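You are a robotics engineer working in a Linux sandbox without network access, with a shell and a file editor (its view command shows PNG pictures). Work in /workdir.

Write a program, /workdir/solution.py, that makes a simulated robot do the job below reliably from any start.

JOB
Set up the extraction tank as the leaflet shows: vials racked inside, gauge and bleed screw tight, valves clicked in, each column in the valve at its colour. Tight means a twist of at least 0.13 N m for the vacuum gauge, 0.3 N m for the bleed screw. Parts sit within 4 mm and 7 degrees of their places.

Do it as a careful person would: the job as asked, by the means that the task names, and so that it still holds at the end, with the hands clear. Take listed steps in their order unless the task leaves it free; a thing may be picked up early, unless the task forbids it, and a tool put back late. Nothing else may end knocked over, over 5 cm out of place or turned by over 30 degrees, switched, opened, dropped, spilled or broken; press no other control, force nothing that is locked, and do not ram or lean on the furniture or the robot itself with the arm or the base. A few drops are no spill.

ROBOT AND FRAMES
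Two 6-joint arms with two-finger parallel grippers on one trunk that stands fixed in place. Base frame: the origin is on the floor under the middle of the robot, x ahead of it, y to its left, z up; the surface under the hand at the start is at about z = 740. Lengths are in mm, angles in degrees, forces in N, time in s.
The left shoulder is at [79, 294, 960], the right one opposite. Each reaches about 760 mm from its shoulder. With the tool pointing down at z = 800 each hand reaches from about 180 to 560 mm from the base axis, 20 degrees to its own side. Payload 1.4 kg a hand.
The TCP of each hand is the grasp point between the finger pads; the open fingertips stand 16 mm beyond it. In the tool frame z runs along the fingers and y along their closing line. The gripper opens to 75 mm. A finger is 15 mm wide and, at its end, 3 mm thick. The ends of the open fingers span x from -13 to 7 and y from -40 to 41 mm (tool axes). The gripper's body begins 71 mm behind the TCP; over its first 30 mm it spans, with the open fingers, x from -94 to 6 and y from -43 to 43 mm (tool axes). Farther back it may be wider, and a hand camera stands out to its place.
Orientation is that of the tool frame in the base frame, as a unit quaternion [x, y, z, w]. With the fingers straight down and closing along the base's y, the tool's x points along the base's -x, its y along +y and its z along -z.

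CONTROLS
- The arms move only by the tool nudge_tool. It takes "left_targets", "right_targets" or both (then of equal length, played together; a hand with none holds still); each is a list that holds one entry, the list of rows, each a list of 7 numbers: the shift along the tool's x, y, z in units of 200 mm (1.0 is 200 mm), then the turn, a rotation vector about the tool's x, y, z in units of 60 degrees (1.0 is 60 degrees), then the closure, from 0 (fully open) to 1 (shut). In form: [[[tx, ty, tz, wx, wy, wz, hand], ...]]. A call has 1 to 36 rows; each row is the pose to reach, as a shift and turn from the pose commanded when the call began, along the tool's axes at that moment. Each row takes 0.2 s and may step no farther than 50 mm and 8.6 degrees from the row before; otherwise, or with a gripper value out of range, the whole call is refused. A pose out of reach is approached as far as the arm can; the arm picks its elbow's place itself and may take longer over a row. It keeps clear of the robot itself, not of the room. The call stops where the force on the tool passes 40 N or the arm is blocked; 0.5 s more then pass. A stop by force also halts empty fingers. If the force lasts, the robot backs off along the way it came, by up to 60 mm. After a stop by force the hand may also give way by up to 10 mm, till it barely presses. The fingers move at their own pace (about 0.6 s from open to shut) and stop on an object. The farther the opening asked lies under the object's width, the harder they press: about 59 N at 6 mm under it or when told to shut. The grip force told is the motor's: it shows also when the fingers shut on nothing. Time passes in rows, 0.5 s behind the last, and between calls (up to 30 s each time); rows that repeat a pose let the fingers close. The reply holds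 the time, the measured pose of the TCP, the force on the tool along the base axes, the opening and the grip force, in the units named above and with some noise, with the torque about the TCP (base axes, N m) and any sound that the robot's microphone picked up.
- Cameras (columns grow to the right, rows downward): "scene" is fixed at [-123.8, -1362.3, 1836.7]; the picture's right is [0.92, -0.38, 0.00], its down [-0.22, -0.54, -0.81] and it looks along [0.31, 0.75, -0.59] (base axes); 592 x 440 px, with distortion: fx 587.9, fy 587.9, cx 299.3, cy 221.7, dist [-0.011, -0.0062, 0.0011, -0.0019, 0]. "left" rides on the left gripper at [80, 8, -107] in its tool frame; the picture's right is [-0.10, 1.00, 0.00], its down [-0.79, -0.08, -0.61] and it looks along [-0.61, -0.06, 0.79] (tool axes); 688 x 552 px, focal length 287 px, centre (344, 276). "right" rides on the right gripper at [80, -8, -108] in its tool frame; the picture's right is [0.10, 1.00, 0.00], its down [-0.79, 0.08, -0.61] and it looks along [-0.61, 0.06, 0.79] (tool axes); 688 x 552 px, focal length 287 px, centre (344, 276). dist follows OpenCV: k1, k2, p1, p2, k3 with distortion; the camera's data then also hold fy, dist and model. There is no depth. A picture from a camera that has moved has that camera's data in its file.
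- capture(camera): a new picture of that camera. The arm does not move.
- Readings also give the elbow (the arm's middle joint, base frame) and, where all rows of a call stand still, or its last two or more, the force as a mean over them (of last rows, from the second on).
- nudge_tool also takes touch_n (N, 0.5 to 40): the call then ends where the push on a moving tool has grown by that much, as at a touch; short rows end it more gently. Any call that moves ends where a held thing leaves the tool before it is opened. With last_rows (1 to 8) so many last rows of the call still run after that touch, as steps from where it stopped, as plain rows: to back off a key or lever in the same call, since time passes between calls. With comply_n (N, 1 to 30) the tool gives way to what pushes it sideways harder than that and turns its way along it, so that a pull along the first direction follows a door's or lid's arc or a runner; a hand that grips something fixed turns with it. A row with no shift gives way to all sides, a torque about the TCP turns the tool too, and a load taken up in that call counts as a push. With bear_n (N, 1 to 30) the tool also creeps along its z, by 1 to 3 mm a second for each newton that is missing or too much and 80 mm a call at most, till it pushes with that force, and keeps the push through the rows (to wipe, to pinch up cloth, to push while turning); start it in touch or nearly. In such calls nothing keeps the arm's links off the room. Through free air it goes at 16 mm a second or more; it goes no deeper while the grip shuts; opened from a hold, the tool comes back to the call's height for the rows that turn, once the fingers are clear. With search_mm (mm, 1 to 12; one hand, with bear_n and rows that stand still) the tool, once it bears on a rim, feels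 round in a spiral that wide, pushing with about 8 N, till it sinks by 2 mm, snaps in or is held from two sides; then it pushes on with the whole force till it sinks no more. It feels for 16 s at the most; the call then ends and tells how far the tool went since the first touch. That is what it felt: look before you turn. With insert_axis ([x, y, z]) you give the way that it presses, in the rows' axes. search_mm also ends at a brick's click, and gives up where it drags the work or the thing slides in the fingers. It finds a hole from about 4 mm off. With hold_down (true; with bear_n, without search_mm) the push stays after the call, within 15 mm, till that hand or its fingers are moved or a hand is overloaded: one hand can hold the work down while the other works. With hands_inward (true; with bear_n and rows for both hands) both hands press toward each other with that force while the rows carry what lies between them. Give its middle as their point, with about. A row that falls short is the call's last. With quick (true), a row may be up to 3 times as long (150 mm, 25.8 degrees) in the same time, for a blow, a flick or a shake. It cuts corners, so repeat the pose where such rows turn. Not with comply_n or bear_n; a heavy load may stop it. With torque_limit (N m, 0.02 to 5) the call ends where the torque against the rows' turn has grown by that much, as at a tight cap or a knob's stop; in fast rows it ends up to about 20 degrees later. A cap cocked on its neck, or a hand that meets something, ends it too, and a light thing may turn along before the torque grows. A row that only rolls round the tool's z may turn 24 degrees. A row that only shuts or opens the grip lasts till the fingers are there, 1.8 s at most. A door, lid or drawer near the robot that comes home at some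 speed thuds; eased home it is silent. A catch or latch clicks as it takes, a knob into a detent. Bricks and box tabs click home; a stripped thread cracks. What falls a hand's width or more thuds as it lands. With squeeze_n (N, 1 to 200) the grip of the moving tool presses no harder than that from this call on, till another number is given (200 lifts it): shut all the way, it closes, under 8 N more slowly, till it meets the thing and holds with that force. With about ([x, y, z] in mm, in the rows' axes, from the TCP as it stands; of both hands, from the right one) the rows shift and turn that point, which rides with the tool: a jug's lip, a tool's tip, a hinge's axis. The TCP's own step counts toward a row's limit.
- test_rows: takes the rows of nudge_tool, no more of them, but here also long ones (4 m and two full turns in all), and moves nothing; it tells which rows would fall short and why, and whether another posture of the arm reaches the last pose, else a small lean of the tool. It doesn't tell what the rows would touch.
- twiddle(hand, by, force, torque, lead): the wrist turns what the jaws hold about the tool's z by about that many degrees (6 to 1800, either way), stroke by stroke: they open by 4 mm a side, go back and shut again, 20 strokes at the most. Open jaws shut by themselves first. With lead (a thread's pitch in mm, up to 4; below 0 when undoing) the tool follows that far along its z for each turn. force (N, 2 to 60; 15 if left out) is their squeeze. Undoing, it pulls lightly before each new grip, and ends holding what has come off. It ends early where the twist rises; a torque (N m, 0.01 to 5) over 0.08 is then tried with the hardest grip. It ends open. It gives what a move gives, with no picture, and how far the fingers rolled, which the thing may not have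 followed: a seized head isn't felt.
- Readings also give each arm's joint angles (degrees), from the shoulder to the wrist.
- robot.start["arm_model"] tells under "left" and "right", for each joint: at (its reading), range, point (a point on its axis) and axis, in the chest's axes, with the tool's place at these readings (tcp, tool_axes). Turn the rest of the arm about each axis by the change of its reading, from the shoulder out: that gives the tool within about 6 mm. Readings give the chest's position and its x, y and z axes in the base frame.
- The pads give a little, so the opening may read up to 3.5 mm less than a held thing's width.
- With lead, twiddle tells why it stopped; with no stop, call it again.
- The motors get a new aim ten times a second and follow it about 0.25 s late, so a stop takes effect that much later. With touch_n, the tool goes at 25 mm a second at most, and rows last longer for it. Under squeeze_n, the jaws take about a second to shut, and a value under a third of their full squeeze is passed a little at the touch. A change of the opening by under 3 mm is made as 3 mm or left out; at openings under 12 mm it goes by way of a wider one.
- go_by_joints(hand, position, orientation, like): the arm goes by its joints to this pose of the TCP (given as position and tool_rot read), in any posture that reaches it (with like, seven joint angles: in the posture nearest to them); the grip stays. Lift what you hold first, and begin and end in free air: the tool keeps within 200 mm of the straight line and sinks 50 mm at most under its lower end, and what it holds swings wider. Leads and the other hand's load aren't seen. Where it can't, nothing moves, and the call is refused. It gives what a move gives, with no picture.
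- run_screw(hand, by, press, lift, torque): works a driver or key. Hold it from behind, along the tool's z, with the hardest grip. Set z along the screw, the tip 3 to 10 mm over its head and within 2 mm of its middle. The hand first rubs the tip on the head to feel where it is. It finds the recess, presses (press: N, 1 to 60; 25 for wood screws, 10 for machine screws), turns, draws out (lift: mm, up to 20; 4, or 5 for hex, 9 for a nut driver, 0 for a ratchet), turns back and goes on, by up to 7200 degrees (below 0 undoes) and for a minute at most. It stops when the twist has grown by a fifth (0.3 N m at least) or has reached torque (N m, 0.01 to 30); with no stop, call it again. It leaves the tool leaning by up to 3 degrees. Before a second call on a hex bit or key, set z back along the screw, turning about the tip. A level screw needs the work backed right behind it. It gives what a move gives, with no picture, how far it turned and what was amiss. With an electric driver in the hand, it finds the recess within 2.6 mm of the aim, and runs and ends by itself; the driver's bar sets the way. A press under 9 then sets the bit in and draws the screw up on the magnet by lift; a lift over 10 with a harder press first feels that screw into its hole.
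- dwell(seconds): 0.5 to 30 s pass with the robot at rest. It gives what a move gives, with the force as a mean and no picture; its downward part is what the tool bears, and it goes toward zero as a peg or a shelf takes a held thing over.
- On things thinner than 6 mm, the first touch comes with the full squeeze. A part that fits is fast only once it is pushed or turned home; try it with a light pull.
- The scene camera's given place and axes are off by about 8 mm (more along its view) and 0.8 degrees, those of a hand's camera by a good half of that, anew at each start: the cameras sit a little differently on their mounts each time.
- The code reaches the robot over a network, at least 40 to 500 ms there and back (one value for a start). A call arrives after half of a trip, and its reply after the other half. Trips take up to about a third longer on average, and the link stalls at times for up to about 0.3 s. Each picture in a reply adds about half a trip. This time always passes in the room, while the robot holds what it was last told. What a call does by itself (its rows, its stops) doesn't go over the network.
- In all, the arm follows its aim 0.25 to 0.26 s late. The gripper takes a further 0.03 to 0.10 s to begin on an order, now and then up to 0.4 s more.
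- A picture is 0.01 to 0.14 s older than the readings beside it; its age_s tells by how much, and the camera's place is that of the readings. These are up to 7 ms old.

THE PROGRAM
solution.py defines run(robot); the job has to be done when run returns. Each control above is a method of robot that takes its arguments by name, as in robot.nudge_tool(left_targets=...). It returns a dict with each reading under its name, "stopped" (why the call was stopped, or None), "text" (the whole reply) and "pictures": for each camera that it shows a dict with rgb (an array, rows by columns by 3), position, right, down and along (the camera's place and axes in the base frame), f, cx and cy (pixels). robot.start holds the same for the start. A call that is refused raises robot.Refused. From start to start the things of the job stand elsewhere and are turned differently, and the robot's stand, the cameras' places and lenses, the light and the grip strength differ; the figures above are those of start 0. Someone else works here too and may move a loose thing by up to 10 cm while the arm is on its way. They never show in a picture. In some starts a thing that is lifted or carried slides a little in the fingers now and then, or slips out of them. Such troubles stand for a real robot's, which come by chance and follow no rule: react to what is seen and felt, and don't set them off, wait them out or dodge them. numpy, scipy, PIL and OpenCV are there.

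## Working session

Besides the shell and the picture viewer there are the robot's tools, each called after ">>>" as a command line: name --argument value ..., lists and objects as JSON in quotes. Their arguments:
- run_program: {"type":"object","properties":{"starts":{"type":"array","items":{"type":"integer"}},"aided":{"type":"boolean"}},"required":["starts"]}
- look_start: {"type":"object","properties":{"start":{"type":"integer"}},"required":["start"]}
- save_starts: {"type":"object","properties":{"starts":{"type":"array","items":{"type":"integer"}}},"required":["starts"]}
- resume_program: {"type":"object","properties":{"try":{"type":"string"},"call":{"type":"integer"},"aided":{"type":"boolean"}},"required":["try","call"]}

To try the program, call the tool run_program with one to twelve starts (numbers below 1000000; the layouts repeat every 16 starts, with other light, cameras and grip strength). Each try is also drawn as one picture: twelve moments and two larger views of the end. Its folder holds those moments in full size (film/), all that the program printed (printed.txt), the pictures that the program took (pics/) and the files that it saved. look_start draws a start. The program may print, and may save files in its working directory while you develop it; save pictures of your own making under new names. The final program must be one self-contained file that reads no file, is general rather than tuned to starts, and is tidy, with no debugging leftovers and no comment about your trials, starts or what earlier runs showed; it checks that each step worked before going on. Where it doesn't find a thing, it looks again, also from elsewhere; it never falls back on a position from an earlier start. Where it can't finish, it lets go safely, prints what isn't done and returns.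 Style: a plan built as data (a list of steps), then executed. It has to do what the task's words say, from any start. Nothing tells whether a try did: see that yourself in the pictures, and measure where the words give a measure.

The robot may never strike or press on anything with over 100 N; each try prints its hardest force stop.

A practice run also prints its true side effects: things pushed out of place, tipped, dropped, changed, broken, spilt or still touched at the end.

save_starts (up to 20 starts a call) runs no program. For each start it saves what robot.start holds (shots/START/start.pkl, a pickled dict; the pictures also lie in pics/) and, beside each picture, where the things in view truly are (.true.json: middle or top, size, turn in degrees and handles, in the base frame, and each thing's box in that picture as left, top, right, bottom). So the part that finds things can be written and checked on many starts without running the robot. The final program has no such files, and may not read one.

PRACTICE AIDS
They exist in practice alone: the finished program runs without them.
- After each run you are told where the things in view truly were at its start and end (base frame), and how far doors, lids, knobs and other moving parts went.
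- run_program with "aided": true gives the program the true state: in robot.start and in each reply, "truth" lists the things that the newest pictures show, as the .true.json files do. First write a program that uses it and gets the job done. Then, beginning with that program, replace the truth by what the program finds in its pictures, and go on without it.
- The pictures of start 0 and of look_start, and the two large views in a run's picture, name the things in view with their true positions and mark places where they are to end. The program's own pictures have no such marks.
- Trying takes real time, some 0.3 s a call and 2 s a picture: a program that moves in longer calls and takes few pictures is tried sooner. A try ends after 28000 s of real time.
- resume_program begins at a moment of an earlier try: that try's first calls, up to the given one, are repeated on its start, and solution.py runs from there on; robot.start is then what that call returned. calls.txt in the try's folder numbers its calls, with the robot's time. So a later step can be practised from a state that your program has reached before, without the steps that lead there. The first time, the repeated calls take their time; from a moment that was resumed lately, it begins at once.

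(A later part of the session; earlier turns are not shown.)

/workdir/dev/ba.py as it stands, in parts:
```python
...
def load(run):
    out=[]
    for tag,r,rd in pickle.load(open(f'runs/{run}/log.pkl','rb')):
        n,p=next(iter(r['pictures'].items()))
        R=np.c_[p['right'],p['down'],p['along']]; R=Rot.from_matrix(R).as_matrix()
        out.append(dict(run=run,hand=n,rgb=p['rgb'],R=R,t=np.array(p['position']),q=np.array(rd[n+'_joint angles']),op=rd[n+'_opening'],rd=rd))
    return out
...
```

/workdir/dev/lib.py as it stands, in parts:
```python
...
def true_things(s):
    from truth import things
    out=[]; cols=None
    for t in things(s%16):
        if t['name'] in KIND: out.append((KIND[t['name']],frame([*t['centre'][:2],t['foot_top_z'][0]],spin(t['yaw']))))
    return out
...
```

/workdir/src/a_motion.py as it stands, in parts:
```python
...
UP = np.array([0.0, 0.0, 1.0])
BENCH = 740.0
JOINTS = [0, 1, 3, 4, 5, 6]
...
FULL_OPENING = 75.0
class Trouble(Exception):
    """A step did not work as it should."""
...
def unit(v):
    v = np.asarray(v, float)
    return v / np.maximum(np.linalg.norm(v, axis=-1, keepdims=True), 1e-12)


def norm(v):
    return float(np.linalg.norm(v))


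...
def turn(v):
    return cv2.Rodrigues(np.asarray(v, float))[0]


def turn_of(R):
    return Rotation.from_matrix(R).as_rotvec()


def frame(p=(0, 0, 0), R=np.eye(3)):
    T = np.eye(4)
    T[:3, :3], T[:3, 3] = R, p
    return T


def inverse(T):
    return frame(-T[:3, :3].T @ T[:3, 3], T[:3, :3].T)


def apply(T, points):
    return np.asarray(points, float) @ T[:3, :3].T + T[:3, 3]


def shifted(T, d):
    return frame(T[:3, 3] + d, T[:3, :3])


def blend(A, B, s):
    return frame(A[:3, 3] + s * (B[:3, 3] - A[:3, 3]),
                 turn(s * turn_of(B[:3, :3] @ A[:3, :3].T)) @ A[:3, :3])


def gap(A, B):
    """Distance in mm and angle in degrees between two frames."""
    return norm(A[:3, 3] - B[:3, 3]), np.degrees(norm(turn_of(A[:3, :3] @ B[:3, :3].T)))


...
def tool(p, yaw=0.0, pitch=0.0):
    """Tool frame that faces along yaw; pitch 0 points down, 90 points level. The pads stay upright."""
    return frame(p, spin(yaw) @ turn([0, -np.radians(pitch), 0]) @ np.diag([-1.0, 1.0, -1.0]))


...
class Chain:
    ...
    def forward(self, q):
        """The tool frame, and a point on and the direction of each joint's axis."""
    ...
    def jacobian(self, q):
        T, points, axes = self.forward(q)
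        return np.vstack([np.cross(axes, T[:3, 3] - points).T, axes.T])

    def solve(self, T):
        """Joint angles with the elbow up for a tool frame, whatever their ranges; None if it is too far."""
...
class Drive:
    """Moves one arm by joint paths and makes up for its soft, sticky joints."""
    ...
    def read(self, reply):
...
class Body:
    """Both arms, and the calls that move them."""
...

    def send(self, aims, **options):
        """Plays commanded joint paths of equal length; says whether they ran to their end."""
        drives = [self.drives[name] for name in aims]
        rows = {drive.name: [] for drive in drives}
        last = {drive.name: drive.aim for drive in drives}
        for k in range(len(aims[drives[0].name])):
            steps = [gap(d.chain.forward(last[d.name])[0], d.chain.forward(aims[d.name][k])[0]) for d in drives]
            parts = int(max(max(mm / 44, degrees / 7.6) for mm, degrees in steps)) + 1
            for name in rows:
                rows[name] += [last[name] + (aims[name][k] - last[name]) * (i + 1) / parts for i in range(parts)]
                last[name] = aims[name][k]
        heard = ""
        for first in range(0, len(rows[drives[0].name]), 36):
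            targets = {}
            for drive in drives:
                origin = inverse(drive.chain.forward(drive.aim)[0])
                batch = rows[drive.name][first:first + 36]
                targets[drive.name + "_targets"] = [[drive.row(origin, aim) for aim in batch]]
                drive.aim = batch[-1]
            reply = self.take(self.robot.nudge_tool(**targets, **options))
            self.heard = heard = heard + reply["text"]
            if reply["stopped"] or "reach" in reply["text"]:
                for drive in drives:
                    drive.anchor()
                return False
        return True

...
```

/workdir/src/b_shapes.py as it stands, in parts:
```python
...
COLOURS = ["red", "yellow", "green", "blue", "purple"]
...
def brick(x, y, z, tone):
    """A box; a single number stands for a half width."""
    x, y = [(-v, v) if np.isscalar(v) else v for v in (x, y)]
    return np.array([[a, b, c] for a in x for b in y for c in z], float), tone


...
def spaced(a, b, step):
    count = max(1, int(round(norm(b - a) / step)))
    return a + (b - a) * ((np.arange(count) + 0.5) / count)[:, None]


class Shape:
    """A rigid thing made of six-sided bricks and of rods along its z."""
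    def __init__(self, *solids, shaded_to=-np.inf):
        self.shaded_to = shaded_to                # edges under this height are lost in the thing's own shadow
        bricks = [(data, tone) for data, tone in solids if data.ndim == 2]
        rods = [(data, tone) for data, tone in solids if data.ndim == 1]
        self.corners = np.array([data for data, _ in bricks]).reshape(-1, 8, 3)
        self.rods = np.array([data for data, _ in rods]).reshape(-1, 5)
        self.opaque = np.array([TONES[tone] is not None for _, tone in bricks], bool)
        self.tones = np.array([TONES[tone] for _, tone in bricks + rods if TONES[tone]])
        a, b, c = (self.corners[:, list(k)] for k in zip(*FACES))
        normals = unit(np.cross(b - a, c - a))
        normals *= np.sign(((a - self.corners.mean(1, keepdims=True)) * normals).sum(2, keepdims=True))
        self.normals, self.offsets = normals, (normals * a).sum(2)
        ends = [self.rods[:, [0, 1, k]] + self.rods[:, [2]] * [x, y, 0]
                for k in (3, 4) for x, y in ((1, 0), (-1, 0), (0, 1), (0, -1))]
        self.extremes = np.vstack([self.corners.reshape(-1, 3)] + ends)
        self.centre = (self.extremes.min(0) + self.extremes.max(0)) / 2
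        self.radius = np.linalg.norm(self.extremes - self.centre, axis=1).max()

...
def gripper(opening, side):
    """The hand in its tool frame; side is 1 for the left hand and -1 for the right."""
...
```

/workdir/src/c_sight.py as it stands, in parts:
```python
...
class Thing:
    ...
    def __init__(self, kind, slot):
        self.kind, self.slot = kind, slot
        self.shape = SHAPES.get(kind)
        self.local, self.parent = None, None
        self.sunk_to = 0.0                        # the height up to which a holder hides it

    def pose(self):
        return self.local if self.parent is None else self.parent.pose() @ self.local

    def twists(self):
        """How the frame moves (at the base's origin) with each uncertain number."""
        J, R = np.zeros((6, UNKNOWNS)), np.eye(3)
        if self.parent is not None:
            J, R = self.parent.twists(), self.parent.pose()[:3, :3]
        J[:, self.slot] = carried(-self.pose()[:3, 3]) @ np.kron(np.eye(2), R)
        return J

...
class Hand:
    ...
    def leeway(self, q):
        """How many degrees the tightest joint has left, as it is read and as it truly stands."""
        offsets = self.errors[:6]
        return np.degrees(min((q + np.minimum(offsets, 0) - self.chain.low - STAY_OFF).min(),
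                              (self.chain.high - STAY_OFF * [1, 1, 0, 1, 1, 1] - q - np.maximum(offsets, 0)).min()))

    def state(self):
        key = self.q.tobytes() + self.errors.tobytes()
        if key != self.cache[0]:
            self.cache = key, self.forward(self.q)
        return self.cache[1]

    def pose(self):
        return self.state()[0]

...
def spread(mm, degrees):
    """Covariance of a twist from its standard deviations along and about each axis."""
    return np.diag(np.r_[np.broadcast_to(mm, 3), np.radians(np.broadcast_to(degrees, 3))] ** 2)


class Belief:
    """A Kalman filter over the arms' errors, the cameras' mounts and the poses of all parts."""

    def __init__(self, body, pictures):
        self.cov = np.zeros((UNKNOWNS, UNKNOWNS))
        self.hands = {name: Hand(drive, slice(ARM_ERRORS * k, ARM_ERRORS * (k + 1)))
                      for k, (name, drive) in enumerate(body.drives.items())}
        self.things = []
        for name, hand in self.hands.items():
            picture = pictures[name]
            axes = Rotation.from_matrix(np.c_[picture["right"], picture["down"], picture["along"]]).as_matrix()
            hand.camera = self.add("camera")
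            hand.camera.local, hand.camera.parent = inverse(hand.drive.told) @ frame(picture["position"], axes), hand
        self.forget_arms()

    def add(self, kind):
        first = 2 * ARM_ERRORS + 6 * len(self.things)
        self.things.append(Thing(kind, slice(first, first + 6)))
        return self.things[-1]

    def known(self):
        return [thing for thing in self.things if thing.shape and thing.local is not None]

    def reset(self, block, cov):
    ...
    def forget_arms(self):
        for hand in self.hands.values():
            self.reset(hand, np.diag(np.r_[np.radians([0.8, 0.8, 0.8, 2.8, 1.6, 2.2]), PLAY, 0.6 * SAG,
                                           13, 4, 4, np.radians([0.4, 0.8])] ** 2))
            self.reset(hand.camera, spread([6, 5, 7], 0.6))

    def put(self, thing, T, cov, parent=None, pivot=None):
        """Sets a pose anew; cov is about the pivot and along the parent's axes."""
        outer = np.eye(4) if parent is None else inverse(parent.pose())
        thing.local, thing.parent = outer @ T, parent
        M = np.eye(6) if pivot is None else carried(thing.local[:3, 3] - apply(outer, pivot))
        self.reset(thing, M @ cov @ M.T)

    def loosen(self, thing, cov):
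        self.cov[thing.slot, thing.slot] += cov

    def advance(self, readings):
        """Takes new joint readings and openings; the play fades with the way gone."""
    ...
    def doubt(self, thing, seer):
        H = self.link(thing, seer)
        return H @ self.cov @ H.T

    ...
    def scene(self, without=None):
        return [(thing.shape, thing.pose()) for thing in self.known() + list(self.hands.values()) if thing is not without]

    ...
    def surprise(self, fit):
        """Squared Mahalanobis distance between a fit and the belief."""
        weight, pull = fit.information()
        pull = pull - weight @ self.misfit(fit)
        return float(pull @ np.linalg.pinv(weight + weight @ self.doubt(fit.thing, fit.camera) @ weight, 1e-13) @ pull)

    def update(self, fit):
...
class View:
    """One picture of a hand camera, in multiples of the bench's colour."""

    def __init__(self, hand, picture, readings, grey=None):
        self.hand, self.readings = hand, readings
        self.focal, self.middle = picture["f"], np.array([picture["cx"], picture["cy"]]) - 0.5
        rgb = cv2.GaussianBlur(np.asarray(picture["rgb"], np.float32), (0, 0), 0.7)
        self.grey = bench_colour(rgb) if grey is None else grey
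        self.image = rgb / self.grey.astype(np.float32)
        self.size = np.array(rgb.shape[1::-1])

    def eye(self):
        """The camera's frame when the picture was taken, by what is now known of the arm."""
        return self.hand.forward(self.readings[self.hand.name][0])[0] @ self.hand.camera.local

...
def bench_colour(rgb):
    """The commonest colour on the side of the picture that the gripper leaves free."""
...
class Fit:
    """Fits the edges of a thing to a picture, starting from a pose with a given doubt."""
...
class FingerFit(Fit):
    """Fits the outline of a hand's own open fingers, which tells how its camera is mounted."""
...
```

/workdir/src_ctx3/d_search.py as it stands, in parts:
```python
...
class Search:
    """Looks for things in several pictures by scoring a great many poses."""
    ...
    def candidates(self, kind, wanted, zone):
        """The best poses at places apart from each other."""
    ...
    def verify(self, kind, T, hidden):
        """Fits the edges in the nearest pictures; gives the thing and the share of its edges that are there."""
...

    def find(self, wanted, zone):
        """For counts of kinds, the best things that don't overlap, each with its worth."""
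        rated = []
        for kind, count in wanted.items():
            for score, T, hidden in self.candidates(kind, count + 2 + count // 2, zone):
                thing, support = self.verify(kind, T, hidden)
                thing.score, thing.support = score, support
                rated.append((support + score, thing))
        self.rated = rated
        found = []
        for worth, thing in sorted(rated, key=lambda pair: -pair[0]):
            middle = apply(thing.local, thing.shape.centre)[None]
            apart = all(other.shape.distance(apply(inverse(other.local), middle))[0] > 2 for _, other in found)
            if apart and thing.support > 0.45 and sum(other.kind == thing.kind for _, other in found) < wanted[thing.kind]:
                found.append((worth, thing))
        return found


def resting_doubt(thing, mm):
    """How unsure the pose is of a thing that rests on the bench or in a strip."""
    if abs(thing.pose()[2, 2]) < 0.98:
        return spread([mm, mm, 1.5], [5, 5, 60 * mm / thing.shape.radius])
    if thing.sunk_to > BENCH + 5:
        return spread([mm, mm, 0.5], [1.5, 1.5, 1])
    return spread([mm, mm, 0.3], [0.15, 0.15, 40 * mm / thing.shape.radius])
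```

```bash
cd /workdir; export OPENBLAS_NUM_THREADS=1; cat > src/e_room.py <<'E'

# ---------------------------------------------------------------- keeping clear

TRUNK = Shape(brick((-65, 158), 428, (780, 855), "black"), brick((-70, 10), 40, (855, 1500), "black"),
              *[brick((0, 120), (y - 55, y + 55), (855, 1030), "black") for y in (-300, 300)])
AMPLE = 20.0                                      # more clearance than this is of no interest


class Room:
    """What one hand, and what it carries, has to keep clear of."""

    def __init__(self, belief, hand, without=()):
        self.hand, self.area = hand, belief.area
        solids = [(thing.shape, thing.pose()) for thing in belief.known() if thing not in without and thing.root() is not hand]
        self.solids = [(shape, inverse(T), apply(T, shape.centre)) for shape, T in solids + [(TRUNK, np.eye(4))]]
        other = belief.other(hand)
        T, joints, _ = other.state()
        links = [spaced(a, b, 40) for a, b in zip(joints[1:4], joints[2:5])]
        self.balls = np.vstack(links + [apply(T, [[-44, 0, -150], [-50, -25, -80], [-50, 25, -80], [0, 0, -25], [50, 0, -115]])])

    def distance(self, points, margins=0.0):
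        """The least distance of some points from the surroundings, less their margins."""
        margins = np.broadcast_to(margins, len(points))
        height = points[:, 2] - BENCH
        least = min(AMPLE, (height - margins).min() + 2)
        if self.area is not None:
            # Whatever stands around the job's own parts is taken to rise steeply.
            beyond = np.maximum(points[:, :2] - self.area[1], [[-np.inf, self.area[0, 1]]] - points[:, :2]).max(1) - 20
            least = min(least, (np.maximum((height - 2.4 * beyond) / 2.6, height - 240) - margins)[beyond > 0].min(initial=AMPLE))
        low, high = points.min(0), points.max(0)
        for shape, into, middle in self.solids:
            if norm(middle - np.clip(middle, low, high)) < shape.radius + AMPLE:
                local = apply(into, points)
                near = (np.abs(local - shape.centre) < shape.half + max(least, 0) + margins.max()).all(1)
                if near.any():
                    least = min(least, (shape.distance(local[near]) - margins[near]).min())
        for ball in self.balls[np.linalg.norm(self.balls - np.clip(self.balls, low, high), axis=1) < 65 + AMPLE]:
            least = min(least, np.linalg.norm(points - ball, axis=1).min() - 65)
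        return least

    def clearance(self, T, opening):
        """Of the hand at a frame; the farther from the fingertips, the more room is asked for."""
        cloud = gripper(round(opening), self.hand.side).cloud
        return self.distance(apply(T, cloud), 0.045 * (np.linalg.norm(cloud, axis=1) + 10))

    def passage(self, q, opening):
        """Of the hand, its forearm and its load at a posture."""
        T, joints, _ = self.hand.forward(q)
        least = min(self.clearance(T, opening), self.distance(spaced(joints[2], joints[3], 30), 45.0))
        held = self.hand.held
        return least if held is None else min(least, self.distance(apply(T @ held.local, held.shape.cloud)))

    def course(self, postures, mm=14.0):
        """Postures a short way apart along straight joint moves."""
        out = []
        for a, b in zip(postures, postures[1:]):
            way, degrees = gap(self.hand.chain.forward(a)[0], self.hand.chain.forward(b)[0])
            count = int(max(way, 2.2 * degrees, 3 * np.degrees(np.abs(b - a).max())) / mm) + 1
            out += [a + (b - a) * (k + 1) / count for k in range(count)]
        return out

    def route(self, start, goal, opening):
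        """Postures to pass on a clear way between two others, raising the arm as far as is needed."""
        ends = [(self.hand.chain.forward(q)[0][:3, 3], self.passage(q, opening)) for q in (start, goal)]
        random = np.random.default_rng(0)
        lift = np.radians([0, -6, 0, 3, 0, 0])
        tries = [[start + a * lift, goal + b * lift] for a, b in sorted(np.ndindex(5, 5), key=sum)]
        tries += [[q + random.uniform(0, 5) * lift + random.normal(size=6) * [0.15, 0.1, 0.2, 0.2, 0.15, 0.15] for q in (start, goal)]
                  for _ in range(150)]
        for vias in tries:
            vias = [q for q in vias if not np.array_equal(q, start) and not np.array_equal(q, goal)]
            course = self.course([start, *vias, goal])
            if all(self.hand.leeway(q) > 0 for q in vias) and all(
                    self.passage(course[k], opening) > min(15, *(least - 1.5 + 0.15 * norm(self.hand.chain.forward(course[k])[0][:3, 3] - p)
                                                                 for p, least in ends))
                    for k in random.permutation(len(course))):
                return [*vias, goal]
        raise Trouble("there is no clear way for the %s hand" % self.hand.name)


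# ---------------------------------------------------------------- moving the hands

class Arms:
    """Moves the hands by what is believed of them."""

    def __init__(self, body, belief):
        self.body, self.belief = body, belief

    def sync(self):
        self.belief.advance(self.body.readings())

    def follow(self, hand, path, wrenches=None, **options):
        done = self.body.follow({hand.name: path}, wrenches and {hand.name: wrenches}, **options)
        self.sync()
        return done

    def open(self, hand, mm, **options):
        hand.drive.closure = float(np.clip(1 - mm / FULL_OPENING, 0, 1))
        self.body.send({hand.name: [hand.drive.aim] * 3}, **options)
        self.sync()

    def travel(self, hand, goal, opening=None):
        """Goes to a posture by a clear way, with the other hand out of it."""
        if opening is not None:
            hand.drive.closure = 1 - opening / FULL_OPENING
        room = Room(self.belief, hand)
        course = np.array([hand.q] + room.course([hand.q] + room.route(hand.q, goal, max(hand.opening, opening or 0))))
        count = int(0.55 * len(course)) + 2
        along = (1 - np.cos(np.linspace(0, np.pi, count + 1)[1:])) / 2 * (len(course) - 1)
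        path = np.array([np.interp(along, np.arange(len(course)), joint) for joint in course.T]).T
        if not self.follow(hand, list(path)):
            raise Trouble("the %s arm was stopped on its way" % hand.name)

    def rest_posture(self, hand):
        return hand.solve(tool([270, 440 * hand.side, 1000], 30 * hand.side, 10))

    def park(self, hand):
        if np.abs(hand.q - self.rest_posture(hand)).max() > 0.15:
            self.travel(hand, self.rest_posture(hand))

    def straight(self, hand, goal, mm=12.0, start=None):
        """Postures along a straight line to a frame."""
        start = hand.pose() if start is None else start
        way, degrees = gap(start, goal)
        count = int(max(way, 2.5 * degrees) / mm) + 1
        path = [hand.solve(blend(start, goal, (k + 1) / count)) for k in range(count)]
        if path[-1] is None:
            raise Trouble("the %s hand can't reach that far" % hand.name)
        return [q for q in path if q is not None]
E
cat > src/f_eyes.py <<'E'

# ---------------------------------------------------------------- looking

PARTS = {"lid": 1, "rack": 1, "tank": 1, "strip": 2, "tray": 1, "vial": 5, "gauge": 1, "screw": 1, "valve": 5,
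         **dict.fromkeys(COLOURS, 1)}
SIGHT = np.array([-0.34, 0.0, 0.94])              # a line of sight that passes under the fingers, in the tool frame

# Looks for the left hand, mirrored for the right: where to (from the lid), the hand's yaw and pitch, and from how far.
FIRST_LOOKS = [((470, 0), -22, 15, 350), ((420, -100), -40, 20, 350), ((430, 120), 0, 15, 350), ((560, 0), -20, 30, 350)]
ROUND_LOOKS = [((-60, 265), 0, 10, 270), ((105, 255), -15, 20, 250), ((20, 160), -60, 20, 260), ((-60, 290), 35, 15, 270),
               ((20, 70), -5, 30, 270)]
EXTRA_LOOKS = [((150, 170), -10, 30, 230), ((-150, 170), -70, 5, 230), ((0, 230), -100, 10, 230), ((60, 340), 20, 25, 260),
               ((-110, 330), 70, 10, 260), ((-130, 0), -30, 5, 260), ((130, 0), -35, 35, 240)]


class Eyes:
    """Takes pictures and keeps the belief in step with them."""

    def __init__(self, body, belief, arms):
        self.body, self.belief, self.arms = body, belief, arms
        self.parts = {kind: [belief.add(kind) for _ in range(count)] for kind, count in PARTS.items()}
        self.greys = {name: [] for name in belief.hands}

    def snap(self, hand):
        picture = self.body.robot.capture(camera=hand.name)["pictures"][hand.name]
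        greys = self.greys[hand.name]
        if self.belief.area is None:
            greys.append(bench_colour(np.asarray(picture["rgb"], np.float32)))
        return View(hand, picture, self.body.readings(), np.median(greys, axis=0))

    def vantage(self, hand, target, yaw, pitch, distance):
        """A posture from which a point is well in view, as near to the asked one as the arm gets."""
        R = tool((0, 0, 0), yaw, pitch)[:3, :3]
        place = target - R @ (distance * SIGHT + hand.camera.local[:3, 3])
        easy = hand.chain.points[0] + 300 * unit((target - hand.chain.points[0]) * [1, 1, 0])
        easy = np.array([max(easy[0], 300), easy[1], 950])
        room = Room(self.belief, hand)
        for share in np.linspace(0, 1, 25):
            q = hand.solve(frame(place + share * (easy - place), R))
            if q is not None and hand.leeway(q) > 3 and room.passage(q, FULL_OPENING) > 15:
                return q
        return None

    def views_of(self, hand, looks, origin=(0, 0)):
        """Pictures from a list of looks that is given for the left hand."""
        for (x, y), yaw, pitch, distance in looks:
            self.arms.park(self.belief.other(hand))
            q = self.vantage(hand, np.array([origin[0] + x, origin[1] + hand.side * y, BENCH + 10]), hand.side * yaw, pitch, distance)
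            if q is not None:
                self.arms.travel(hand, q, None if hand.held else FULL_OPENING)
                yield self.snap(hand)

    def absorb(self, view, doubt=None, moving=True):
        """Fits all known things that a picture shows; gives the share of each one's edges that is there."""
        belief, camera, shares = self.belief, view.hand.camera, {}
        belief.advance(view.readings)
        for thing in sorted(belief.known(), key=lambda thing: -thing.shape.radius):
            big = thing.shape.radius > 60
            if norm(apply(thing.pose(), thing.shape.centre) - camera.pose()[:3, 3]) > (600 if big else 420):
                continue
            wide = belief.doubt(thing, camera) + spread(1.5, 0.4 if big else 2) if doubt is None else doubt
            fit = Fit(view, thing, thing.pose(), wide, belief.scene(thing))
            if fit.amount > (25 if big else 8):
                shares[thing] = fit.support
                if fit.support > 0.55:
                    if moving:
                        belief.loosen(thing, resting_doubt(thing, 2 if belief.surprise(fit) > 30 else 0.1, 0.3))
                    if belief.surprise(fit) < 40:
                        belief.update(fit)
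        return shares

    def find(self, things, views, zone):
        """Looks in some pictures for things that are lost; gives those that stay so."""
        kinds = [thing.kind for thing in things]
        for seen in Search(self.belief, views).find({kind: kinds.count(kind) for kind in kinds}, zone):
            thing = min((thing for thing in things if thing.lost and thing.kind == seen.kind),
                        key=lambda thing: 0 if thing.local is None else norm(thing.middle() - seen.middle()))
            self.belief.put(thing, seen.local, resting_doubt(seen, 4), pivot=seen.middle())
            thing.sunk_to = seen.sunk_to
        return [thing for thing in things if thing.lost]

    def register(self, hand):
        """Finds the lid with one hand's camera, and from it the gross errors of that arm."""
        belief, lid = self.belief, self.parts["lid"][0]
        for view in self.views_of(hand, FIRST_LOOKS):
            self.fit_fingers(view)
            known, lid.lost = not lid.lost, True
            found = Search(belief, [view]).find({"lid": 1}, within_reach)
            lid.lost = not known
            if found:
                belief.advance(view.readings)
                along = np.r_[unit(found[0].middle() - view.eye()[:3, 3]), 0, 0, 0]
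                fit = Fit(view, lid, found[0].local, spread(4, 3.5) + 15 ** 2 * np.outer(along, along), belief.scene(lid))
                if fit.support > 0.55:
                    if not known:
                        belief.put(lid, found[0].local, resting_doubt(found[0], 30))
                    belief.update(fit)
                    return view
        raise Trouble("the lid is nowhere to be seen")

    def fit_fingers(self, view):
        hand = view.hand
        self.belief.advance(view.readings)
        fit = FingerFit(view, hand, hand.pose(), self.belief.doubt(hand, hand.camera), [])
        if fit.support > 0.7:
            self.belief.update(fit)

    def replay(self, views):
        """Estimates everything anew from the same pictures, now that more is known to be in them."""
        belief = self.belief
        belief.forget_arms()
        for thing in belief.known():
            belief.put(thing, thing.local, resting_doubt(thing, 8), pivot=thing.middle())
        for hand in belief.hands.values():
            for view in [view for view in views if view.hand is hand][:2]:
                self.fit_fingers(view)
        for view in views:
            self.absorb(view, spread(2.5, 1), moving=False)

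    def survey(self):
        """Finds all parts, and the errors of the arms."""
        belief, lid, views = self.belief, self.parts["lid"][0], []
        hands = sorted(belief.hands.values(), key=lambda hand: hand.side)
        for looks in (ROUND_LOOKS, EXTRA_LOOKS):
            for hand in hands:
                if looks is ROUND_LOOKS:
                    views.append(self.register(hand))
                for view in self.views_of(hand, looks, lid.middle()):
                    views.append(view)
                    self.absorb(view, moving=False)
            for big in (True, False):
                self.find([thing for thing in belief.things if thing.lost and (thing.shape.radius > 60) == big], views, within_reach)
                self.replay(views)
            if not any(thing.lost for thing in belief.things):
                break
        corners = np.vstack([apply(thing.pose(), thing.shape.extremes)[:, :2] for thing in belief.known()])
        belief.area = np.array([corners.min(0), corners.max(0)])
        self.arms.sync()


def within_reach(places):
    return (places[:, 0] > 130) & (places[:, 0] < 780) & (np.abs(places[:, 1]) < 720)
E
python - <<'E'
p='src/a_motion.py'; s=open(p).read()
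s=s.replace('''    def send(self, aims''','''    def readings(self):
        return {name: (drive.q, drive.opening) for name, drive in self.drives.items()}

    def send(self, aims''')
open(p,'w').write(s)
p='src/b_shapes.py'; s=open(p).read()
s=s.replace('''        self.radius = np.linalg''','''        self.half = self.extremes.max(0) - self.centre
        self.radius = np.linalg''')
open(p,'w').write(s)
p='src/c_sight.py'; s=open(p).read()
s=s.replace('''        self.local, self.parent = None, None
''','''        self.local, self.parent = None, None
        self.lost = self.shape is not None
''')
s=s.replace('''    def twists(self):
        """How the frame''','''    def middle(self):
        return apply(self.pose(), self.shape.centre)

    def root(self):
        return self if self.parent is None else self.parent.root()

    def twists(self):
        """How the frame''')
s=s.replace('''    def twists(self):
        _, points''','''    def root(self):
        return self

    def twists(self):
        _, points''')
s=s.replace('''        self.things = []
''','''        self.things = []
        self.area = None                          # the corners of the part of the bench that the job takes up
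''')
s=s.replace('''thing.shape and thing.local is not None]
''','''thing.shape and not thing.lost]

    def other(self, hand):
        return self.hands["right" if hand.name == "left" else "left"]
''')
s=s.replace("thing.local, thing.parent = outer @ T, parent","thing.local, thing.parent, thing.lost = outer @ T, parent, False")
s=s.replace("readings, grey=None):","readings, grey):").replace('''        self.grey = bench_colour(rgb) if grey is None else grey
        self.image = rgb / self.grey.astype(np.float32)''','''        self.image = rgb / grey.astype(np.float32)''')
open(p,'w').write(s)
p='src/d_search.py'; s=open(p).read()
a=s.index('    def find(self, wanted')
s=s[:a]+'''    def find(self, wanted, zone):
        """For counts of kinds, the best things that don't overlap."""
        rated = []
        for kind, count in wanted.items():
            for score, T, hidden in self.candidates(kind, count + 2 + count // 2, zone):
                ends = [T, T @ frame([0, 0, 77.5], np.diag([1.0, -1, -1]))] if kind in COLOURS and abs(T[2, 2]) < 0.5 else [T]
                thing, support = max((self.verify(kind, end, hidden) for end in ends), key=lambda pair: pair[1])
                if support > 0.45:
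                    rated.append((support + score, thing))
        found = []
        for _, thing in sorted(rated, key=lambda pair: -pair[0]):
            apart = all(other.shape.distance(apply(inverse(other.local), thing.middle()[None]))[0] > 2 for other in found)
            if apart and sum(other.kind == thing.kind for other in found) < wanted[thing.kind]:
                found.append(thing)
        return found


def resting_doubt(thing, mm, share=1.0):
    """How unsure the pose is of a thing that rests on the bench or in a strip; share scales all but its place."""
    if abs(thing.pose()[2, 2]) < 0.98:
        return spread([mm, mm, 1.5 * share], [5 * share, 5 * share, 60 * mm / thing.shape.radius])
    if thing.sunk_to > BENCH + 5:
        return spread([mm, mm, 0.5 * share], [1.5 * share, 1.5 * share, 1])
    return spread([mm, mm, 0.3 * share], [0.15 * share, 0.15 * share, 40 * mm / thing.shape.radius])
'''
open(p,'w').write(s)
E
cat > dev/head.py <<'E'

# ======== development only
import pickle, time, sys, traceback
np.set_printoptions(precision=2,suppress=True,linewidth=190)
LOG=open('log.txt','w')
def say(*a): print(*a,file=LOG,flush=True)
class Recorder:
    """keeps every call and reply, so that a run can be replayed offline"""
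    def __init__(s,robot): s.r=robot; s.start=robot.start; s.Refused=robot.Refused; s.calls=[]; s.npic=0
    def __getattr__(s,name):
        def call(**k):
            try: r=getattr(s.r,name)(**k)
            except s.r.Refused as e: s.calls.append((name,k,str(e))); say('REFUSED',name,e); raise
            s.calls.append((name,k,r)); s.npic+=name=='capture'
            return r
        return call
    def save(s):
        def small(r):
            if isinstance(r,dict) and r.get('pictures'):
                r=dict(r); r['pictures']={n:{**p,'rgb':cv2.imencode('.png',np.asarray(p['rgb']))[1]} for n,p in r['pictures'].items()}
            return r
        pickle.dump((dict(s.start),[(n,k,small(r)) for n,k,r in s.calls]),open('calls.pkl','wb'))
def dump(belief):
    return dict(things=[(t.kind,None if t.local is None else t.pose(),t.sunk_to,t.lost) for t in belief.things if t.shape],area=belief.area,
                hands={n:(h.errors,h.camera.local) for n,h in belief.hands.items()})
E
cat > dev/exp8.py <<'E'
def run(robot):
    robot=Recorder(robot); body=Body(robot); B=Belief(body,robot.start['pictures']); arms=Arms(body,B); eyes=Eyes(body,B,arms)
    try:
        t0=time.process_time(); eyes.survey(); pickle.dump(dump(B),open('survey.pkl','wb'))
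        print('lost',[t.kind for t in B.things if t.lost],'pics',robot.npic,'cpu %.0f'%(time.process_time()-t0))
        h=B.hands['left']; d=h.drive; rng=np.random.default_rng(1); out=[]
        if abs(eyes.parts['lid'][0].middle()[1]+120)<40:
          for P in (tool([400,60,880],-10,15),tool([450,-60,900],-25,75),tool([380,200,870],40,0)):
            arms.travel(h,h.solve(shifted(P,30*UP)),20); goal=h.solve(P)
            for mode in ('up8','up20','wind','slow'):
                for rep in range(4):
                    if mode=='wind':
                        J=h.chain.jacobian(goal); c=[np.radians(1.3)*np.array(s)*[1,1.3,1,1.5,1.5,1] for s in np.array(list(np.ndindex(2,2,2,2,2,2)))*2-1]
                        dq=min(c,key=lambda v:norm((J@v)[:2])-(J@v)[2]); path=[goal+dq,goal+dq,goal+dq/2,goal]
                    else:
                        H=20 if mode=='up20' else 8; top=shifted(P,H*UP)
                        path=[h.solve(top)]*2+arms.straight(h,P,{'up8':5,'up20':11,'slow':1.2}[mode],top)
                    arms.follow(h,path); e=h.pose()[:3,3]-P[:3,3]; out.append((mode,rep,e,np.degrees(h.q-goal))); say(mode,rep,e,np.degrees(h.q-goal),np.degrees(d.lag[:,1]))
          pickle.dump(out,open('pos.pkl','wb')); say(body.heard)
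        else:
          for p in ([150,150,960],[200,150,960],[215,100,960],[260,100,960]):
            arms.travel(h,h.solve(tool([280,150,960],0,0)),20); A=d.chain.forward(d.aim)[0]; rows=[]
            for z in range(960,750,-10):
                T=inverse(A)@tool([p[0],p[1],z],0,0); rows.append([float(v) for v in np.r_[T[:3,3]/200,np.degrees(turn_of(T[:3,:3]))/60,.7]])
            say(p,robot.test_rows(left_targets=[rows])['text'])
    except Exception: say(traceback.format_exc()); print(traceback.format_exc()[-300:])
    finally: robot.save()
E
cat > dev/build.sh <<'E'
#!/bin/bash
cd /workdir; cat src/*.py "$@" > solution.py; python -c "import ast;ast.parse(open('solution.py').read())"; wc -l solution.py
E
chmod +x dev/build.sh; dev/build.sh dev/head.py dev/exp8.py
cat > dev/t.py <<'E'
from lib import *
import time
class Sim:
    "ideal arms, for catching slips of the pen"
    Refused=KeyError
    def __init__(s,st): s.start=st; s.r=dict(st); s.T={n:frame(st[n+'_position'],Rotation.from_quat(st[n+'_tool_rot']).as_matrix()) for n in('left','right')}; s.c={n:Drive(n,st).chain for n in s.T}
    def nudge_tool(s,**k):
        for n in s.T:
            if n+'_targets' in k:
                r=np.array(k[n+'_targets'][0][-1]); s.T[n]=T=s.T[n]@frame(r[:3]*200,turn(np.radians(r[3:6]*60))); q=np.zeros(7); q[JOINTS]=np.degrees(s.c[n].solve(T))
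                s.r.update({n+'_position':T[:3,3],n+'_tool_rot':Rotation.from_matrix(T[:3,:3]).as_quat(),n+'_joint angles':q,n+'_opening':75*(1-r[6])})
        return {**s.r,'stopped':None,'text':''}
    def capture(s,camera): return s.start
for st in range(16):
    robot=Sim(pickle.load(open(f'shots/{st}/start.pkl','rb'))); body=Body(robot); B=Belief(body,robot.start['pictures']); arms=Arms(body,B); eyes=Eyes(body,B,arms)
    lid=[T for k,T in true_things(st) if k=='lid'][0][:3,3]; t0=time.time(); o=[]
    for h in list(B.hands.values())[::-1]:
        o+=[len(list(eyes.views_of(h,FIRST_LOOKS[:1])))]
        P=[h.pose()[:3,3] for v in eyes.views_of(h,ROUND_LOOKS+EXTRA_LOOKS,lid)]; o+=[len(P),np.min(P,0).round(),np.max(P,0).round()]
    print(st,*o,'%.1f'%(time.time()-t0))
E
python dev/t.py
```

```text
1447 solution.py
0 1 12 [ 309. -436.  844.] [ 567. -127.  895.] 1 12 [ 310. -100.  845.] [567. 187. 894.] 0.8
1 1 11 [ 310. -551.  844.] [ 569. -242.  896.] 1 12 [ 309. -141.  856.] [537.  70. 922.] 0.8
2 1 12 [ 201. -341.  845.] [441. -32. 897.] 1 12 [197. -25. 845.] [442. 282. 897.] 0.9
3 1 12 [ 188. -350.  845.] [426. -39. 904.] 1 12 [188. -32. 844.] [425. 272. 901.] 0.9
4 1 11 [ 230. -530.  843.] [ 487. -222.  893.] 1 12 [ 229. -176.  843.] [488.  89. 912.] 0.8
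5 1 12 [ 324. -490.  843.] [ 583. -181.  923.] 1 12 [ 321. -111.  848.] [571. 131. 911.] 0.8
6 1 12 [ 271. -455.  844.] [ 528. -147.  895.] 1 12 [ 270. -120.  845.] [531. 166. 893.] 0.8
7 1 12 [ 328. -397.  846.] [586. -87. 895.] 1 12 [328. -83. 845.] [586. 226. 894.] 0.8
8 1 12 [ 227. -404.  846.] [488. -95. 893.] 1 12 [227. -90. 844.] [486. 217. 892.] 0.8
9 1 12 [ 281. -351.  844.] [538. -42. 894.] 1 12 [280. -38. 844.] [539. 269. 892.] 0.8
10 1 12 [ 321. -410.  846.] [ 579. -100.  895.] 1 12 [321. -95. 844.] [578. 213. 893.] 0.8
11 1 12 [ 317. -434.  844.] [ 575. -126.  895.] 1 12 [317. -99. 844.] [574. 186. 893.] 0.8
12 1 12 [ 272. -459.  843.] [ 530. -152.  894.] 1 12 [ 271. -123.  844.] [530. 161. 893.] 0.8
13 1 11 [ 181. -469.  845.] [ 420. -155.  903.] 1 12 [ 181. -142.  843.] [418. 151. 892.] 1.0
14 1 12 [ 330. -480.  844.] [ 588. -172.  896.] 1 12 [ 326. -104.  848.] [576. 141. 909.] 0.8
15 1 12 [ 334. -403.  846.] [591. -93. 895.] 1 12 [334. -87. 845.] [590. 221. 894.] 0.8
```

```bash
cd /workdir; export OPENBLAS_NUM_THREADS=1; python - <<'E'
p='src/f_eyes.py'; s=open(p).read()
a=s.index('# Looks for'); b=s.index('class Eyes')
s=s[:a]+'''# Looks for the left hand, mirrored for the right: where to (the later ones from the lid), yaw, pitch and height of the hand.
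FIRST_LOOKS = [((470, 40), -22, 15, 230), ((420, -60), -40, 20, 230), ((430, 160), 0, 15, 230), ((560, 0), -20, 30, 230)]
ROUND_LOOKS = [((-60, 265), 0, 10, 165), ((105, 255), -15, 20, 160), ((20, 160), -60, 20, 165), ((-60, 290), 35, 15, 170),
               ((20, 70), -5, 30, 180)]
EXTRA_LOOKS = [((150, 170), -10, 30, 160), ((-150, 170), -70, 5, 160), ((0, 230), -100, 10, 160), ((60, 340), 20, 25, 180),
               ((-110, 330), 70, 10, 170), ((-130, 0), -30, 5, 160), ((130, 0), -35, 35, 170)]


'''+s[b:]
s=s.replace("yaw, pitch, distance):","yaw, pitch, height):").replace("for (x, y), yaw, pitch, distance in","for (x, y), yaw, pitch, height in").replace("hand.side * yaw, pitch, distance)","hand.side * yaw, pitch, height)")
s=s.replace('''        place = target - R @ (distance * SIGHT + hand.camera.local[:3, 3])
''','''        place, sight = target - R @ hand.camera.local[:3, 3], R @ SIGHT
        place += sight * (BENCH + height - place[2]) / sight[2]
''')
open(p,'w').write(s)
p='src/e_room.py'; s=open(p).read()
s=s.replace('''        if self.area is not None:
''','''        if self.area is None:
            least = min(least, height.min() - 120)
        else:
''')
open(p,'w').write(s)
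E
python dev/t.py | sed -n '2p;4p;6p;14p'; dev/build.sh dev/head.py dev/exp8.py
```

```text
1 1 11 [ 304. -534.  896.] [ 504. -246.  920.] 1 12 [ 305. -156.  898.] [506.  52. 929.] 0.8
3 1 12 [ 171. -334.  898.] [365. -43. 921.] 1 12 [171. -34. 899.] [361. 255. 921.] 1.1
5 1 12 [ 318. -473.  897.] [ 519. -185.  944.] 1 12 [ 317. -107.  899.] [517. 113. 921.] 0.7
13 1 11 [ 165. -452.  899.] [ 356. -165.  938.] 1 12 [ 153. -152.  900.] [355. 134. 924.] 1.2
1450 solution.py
```

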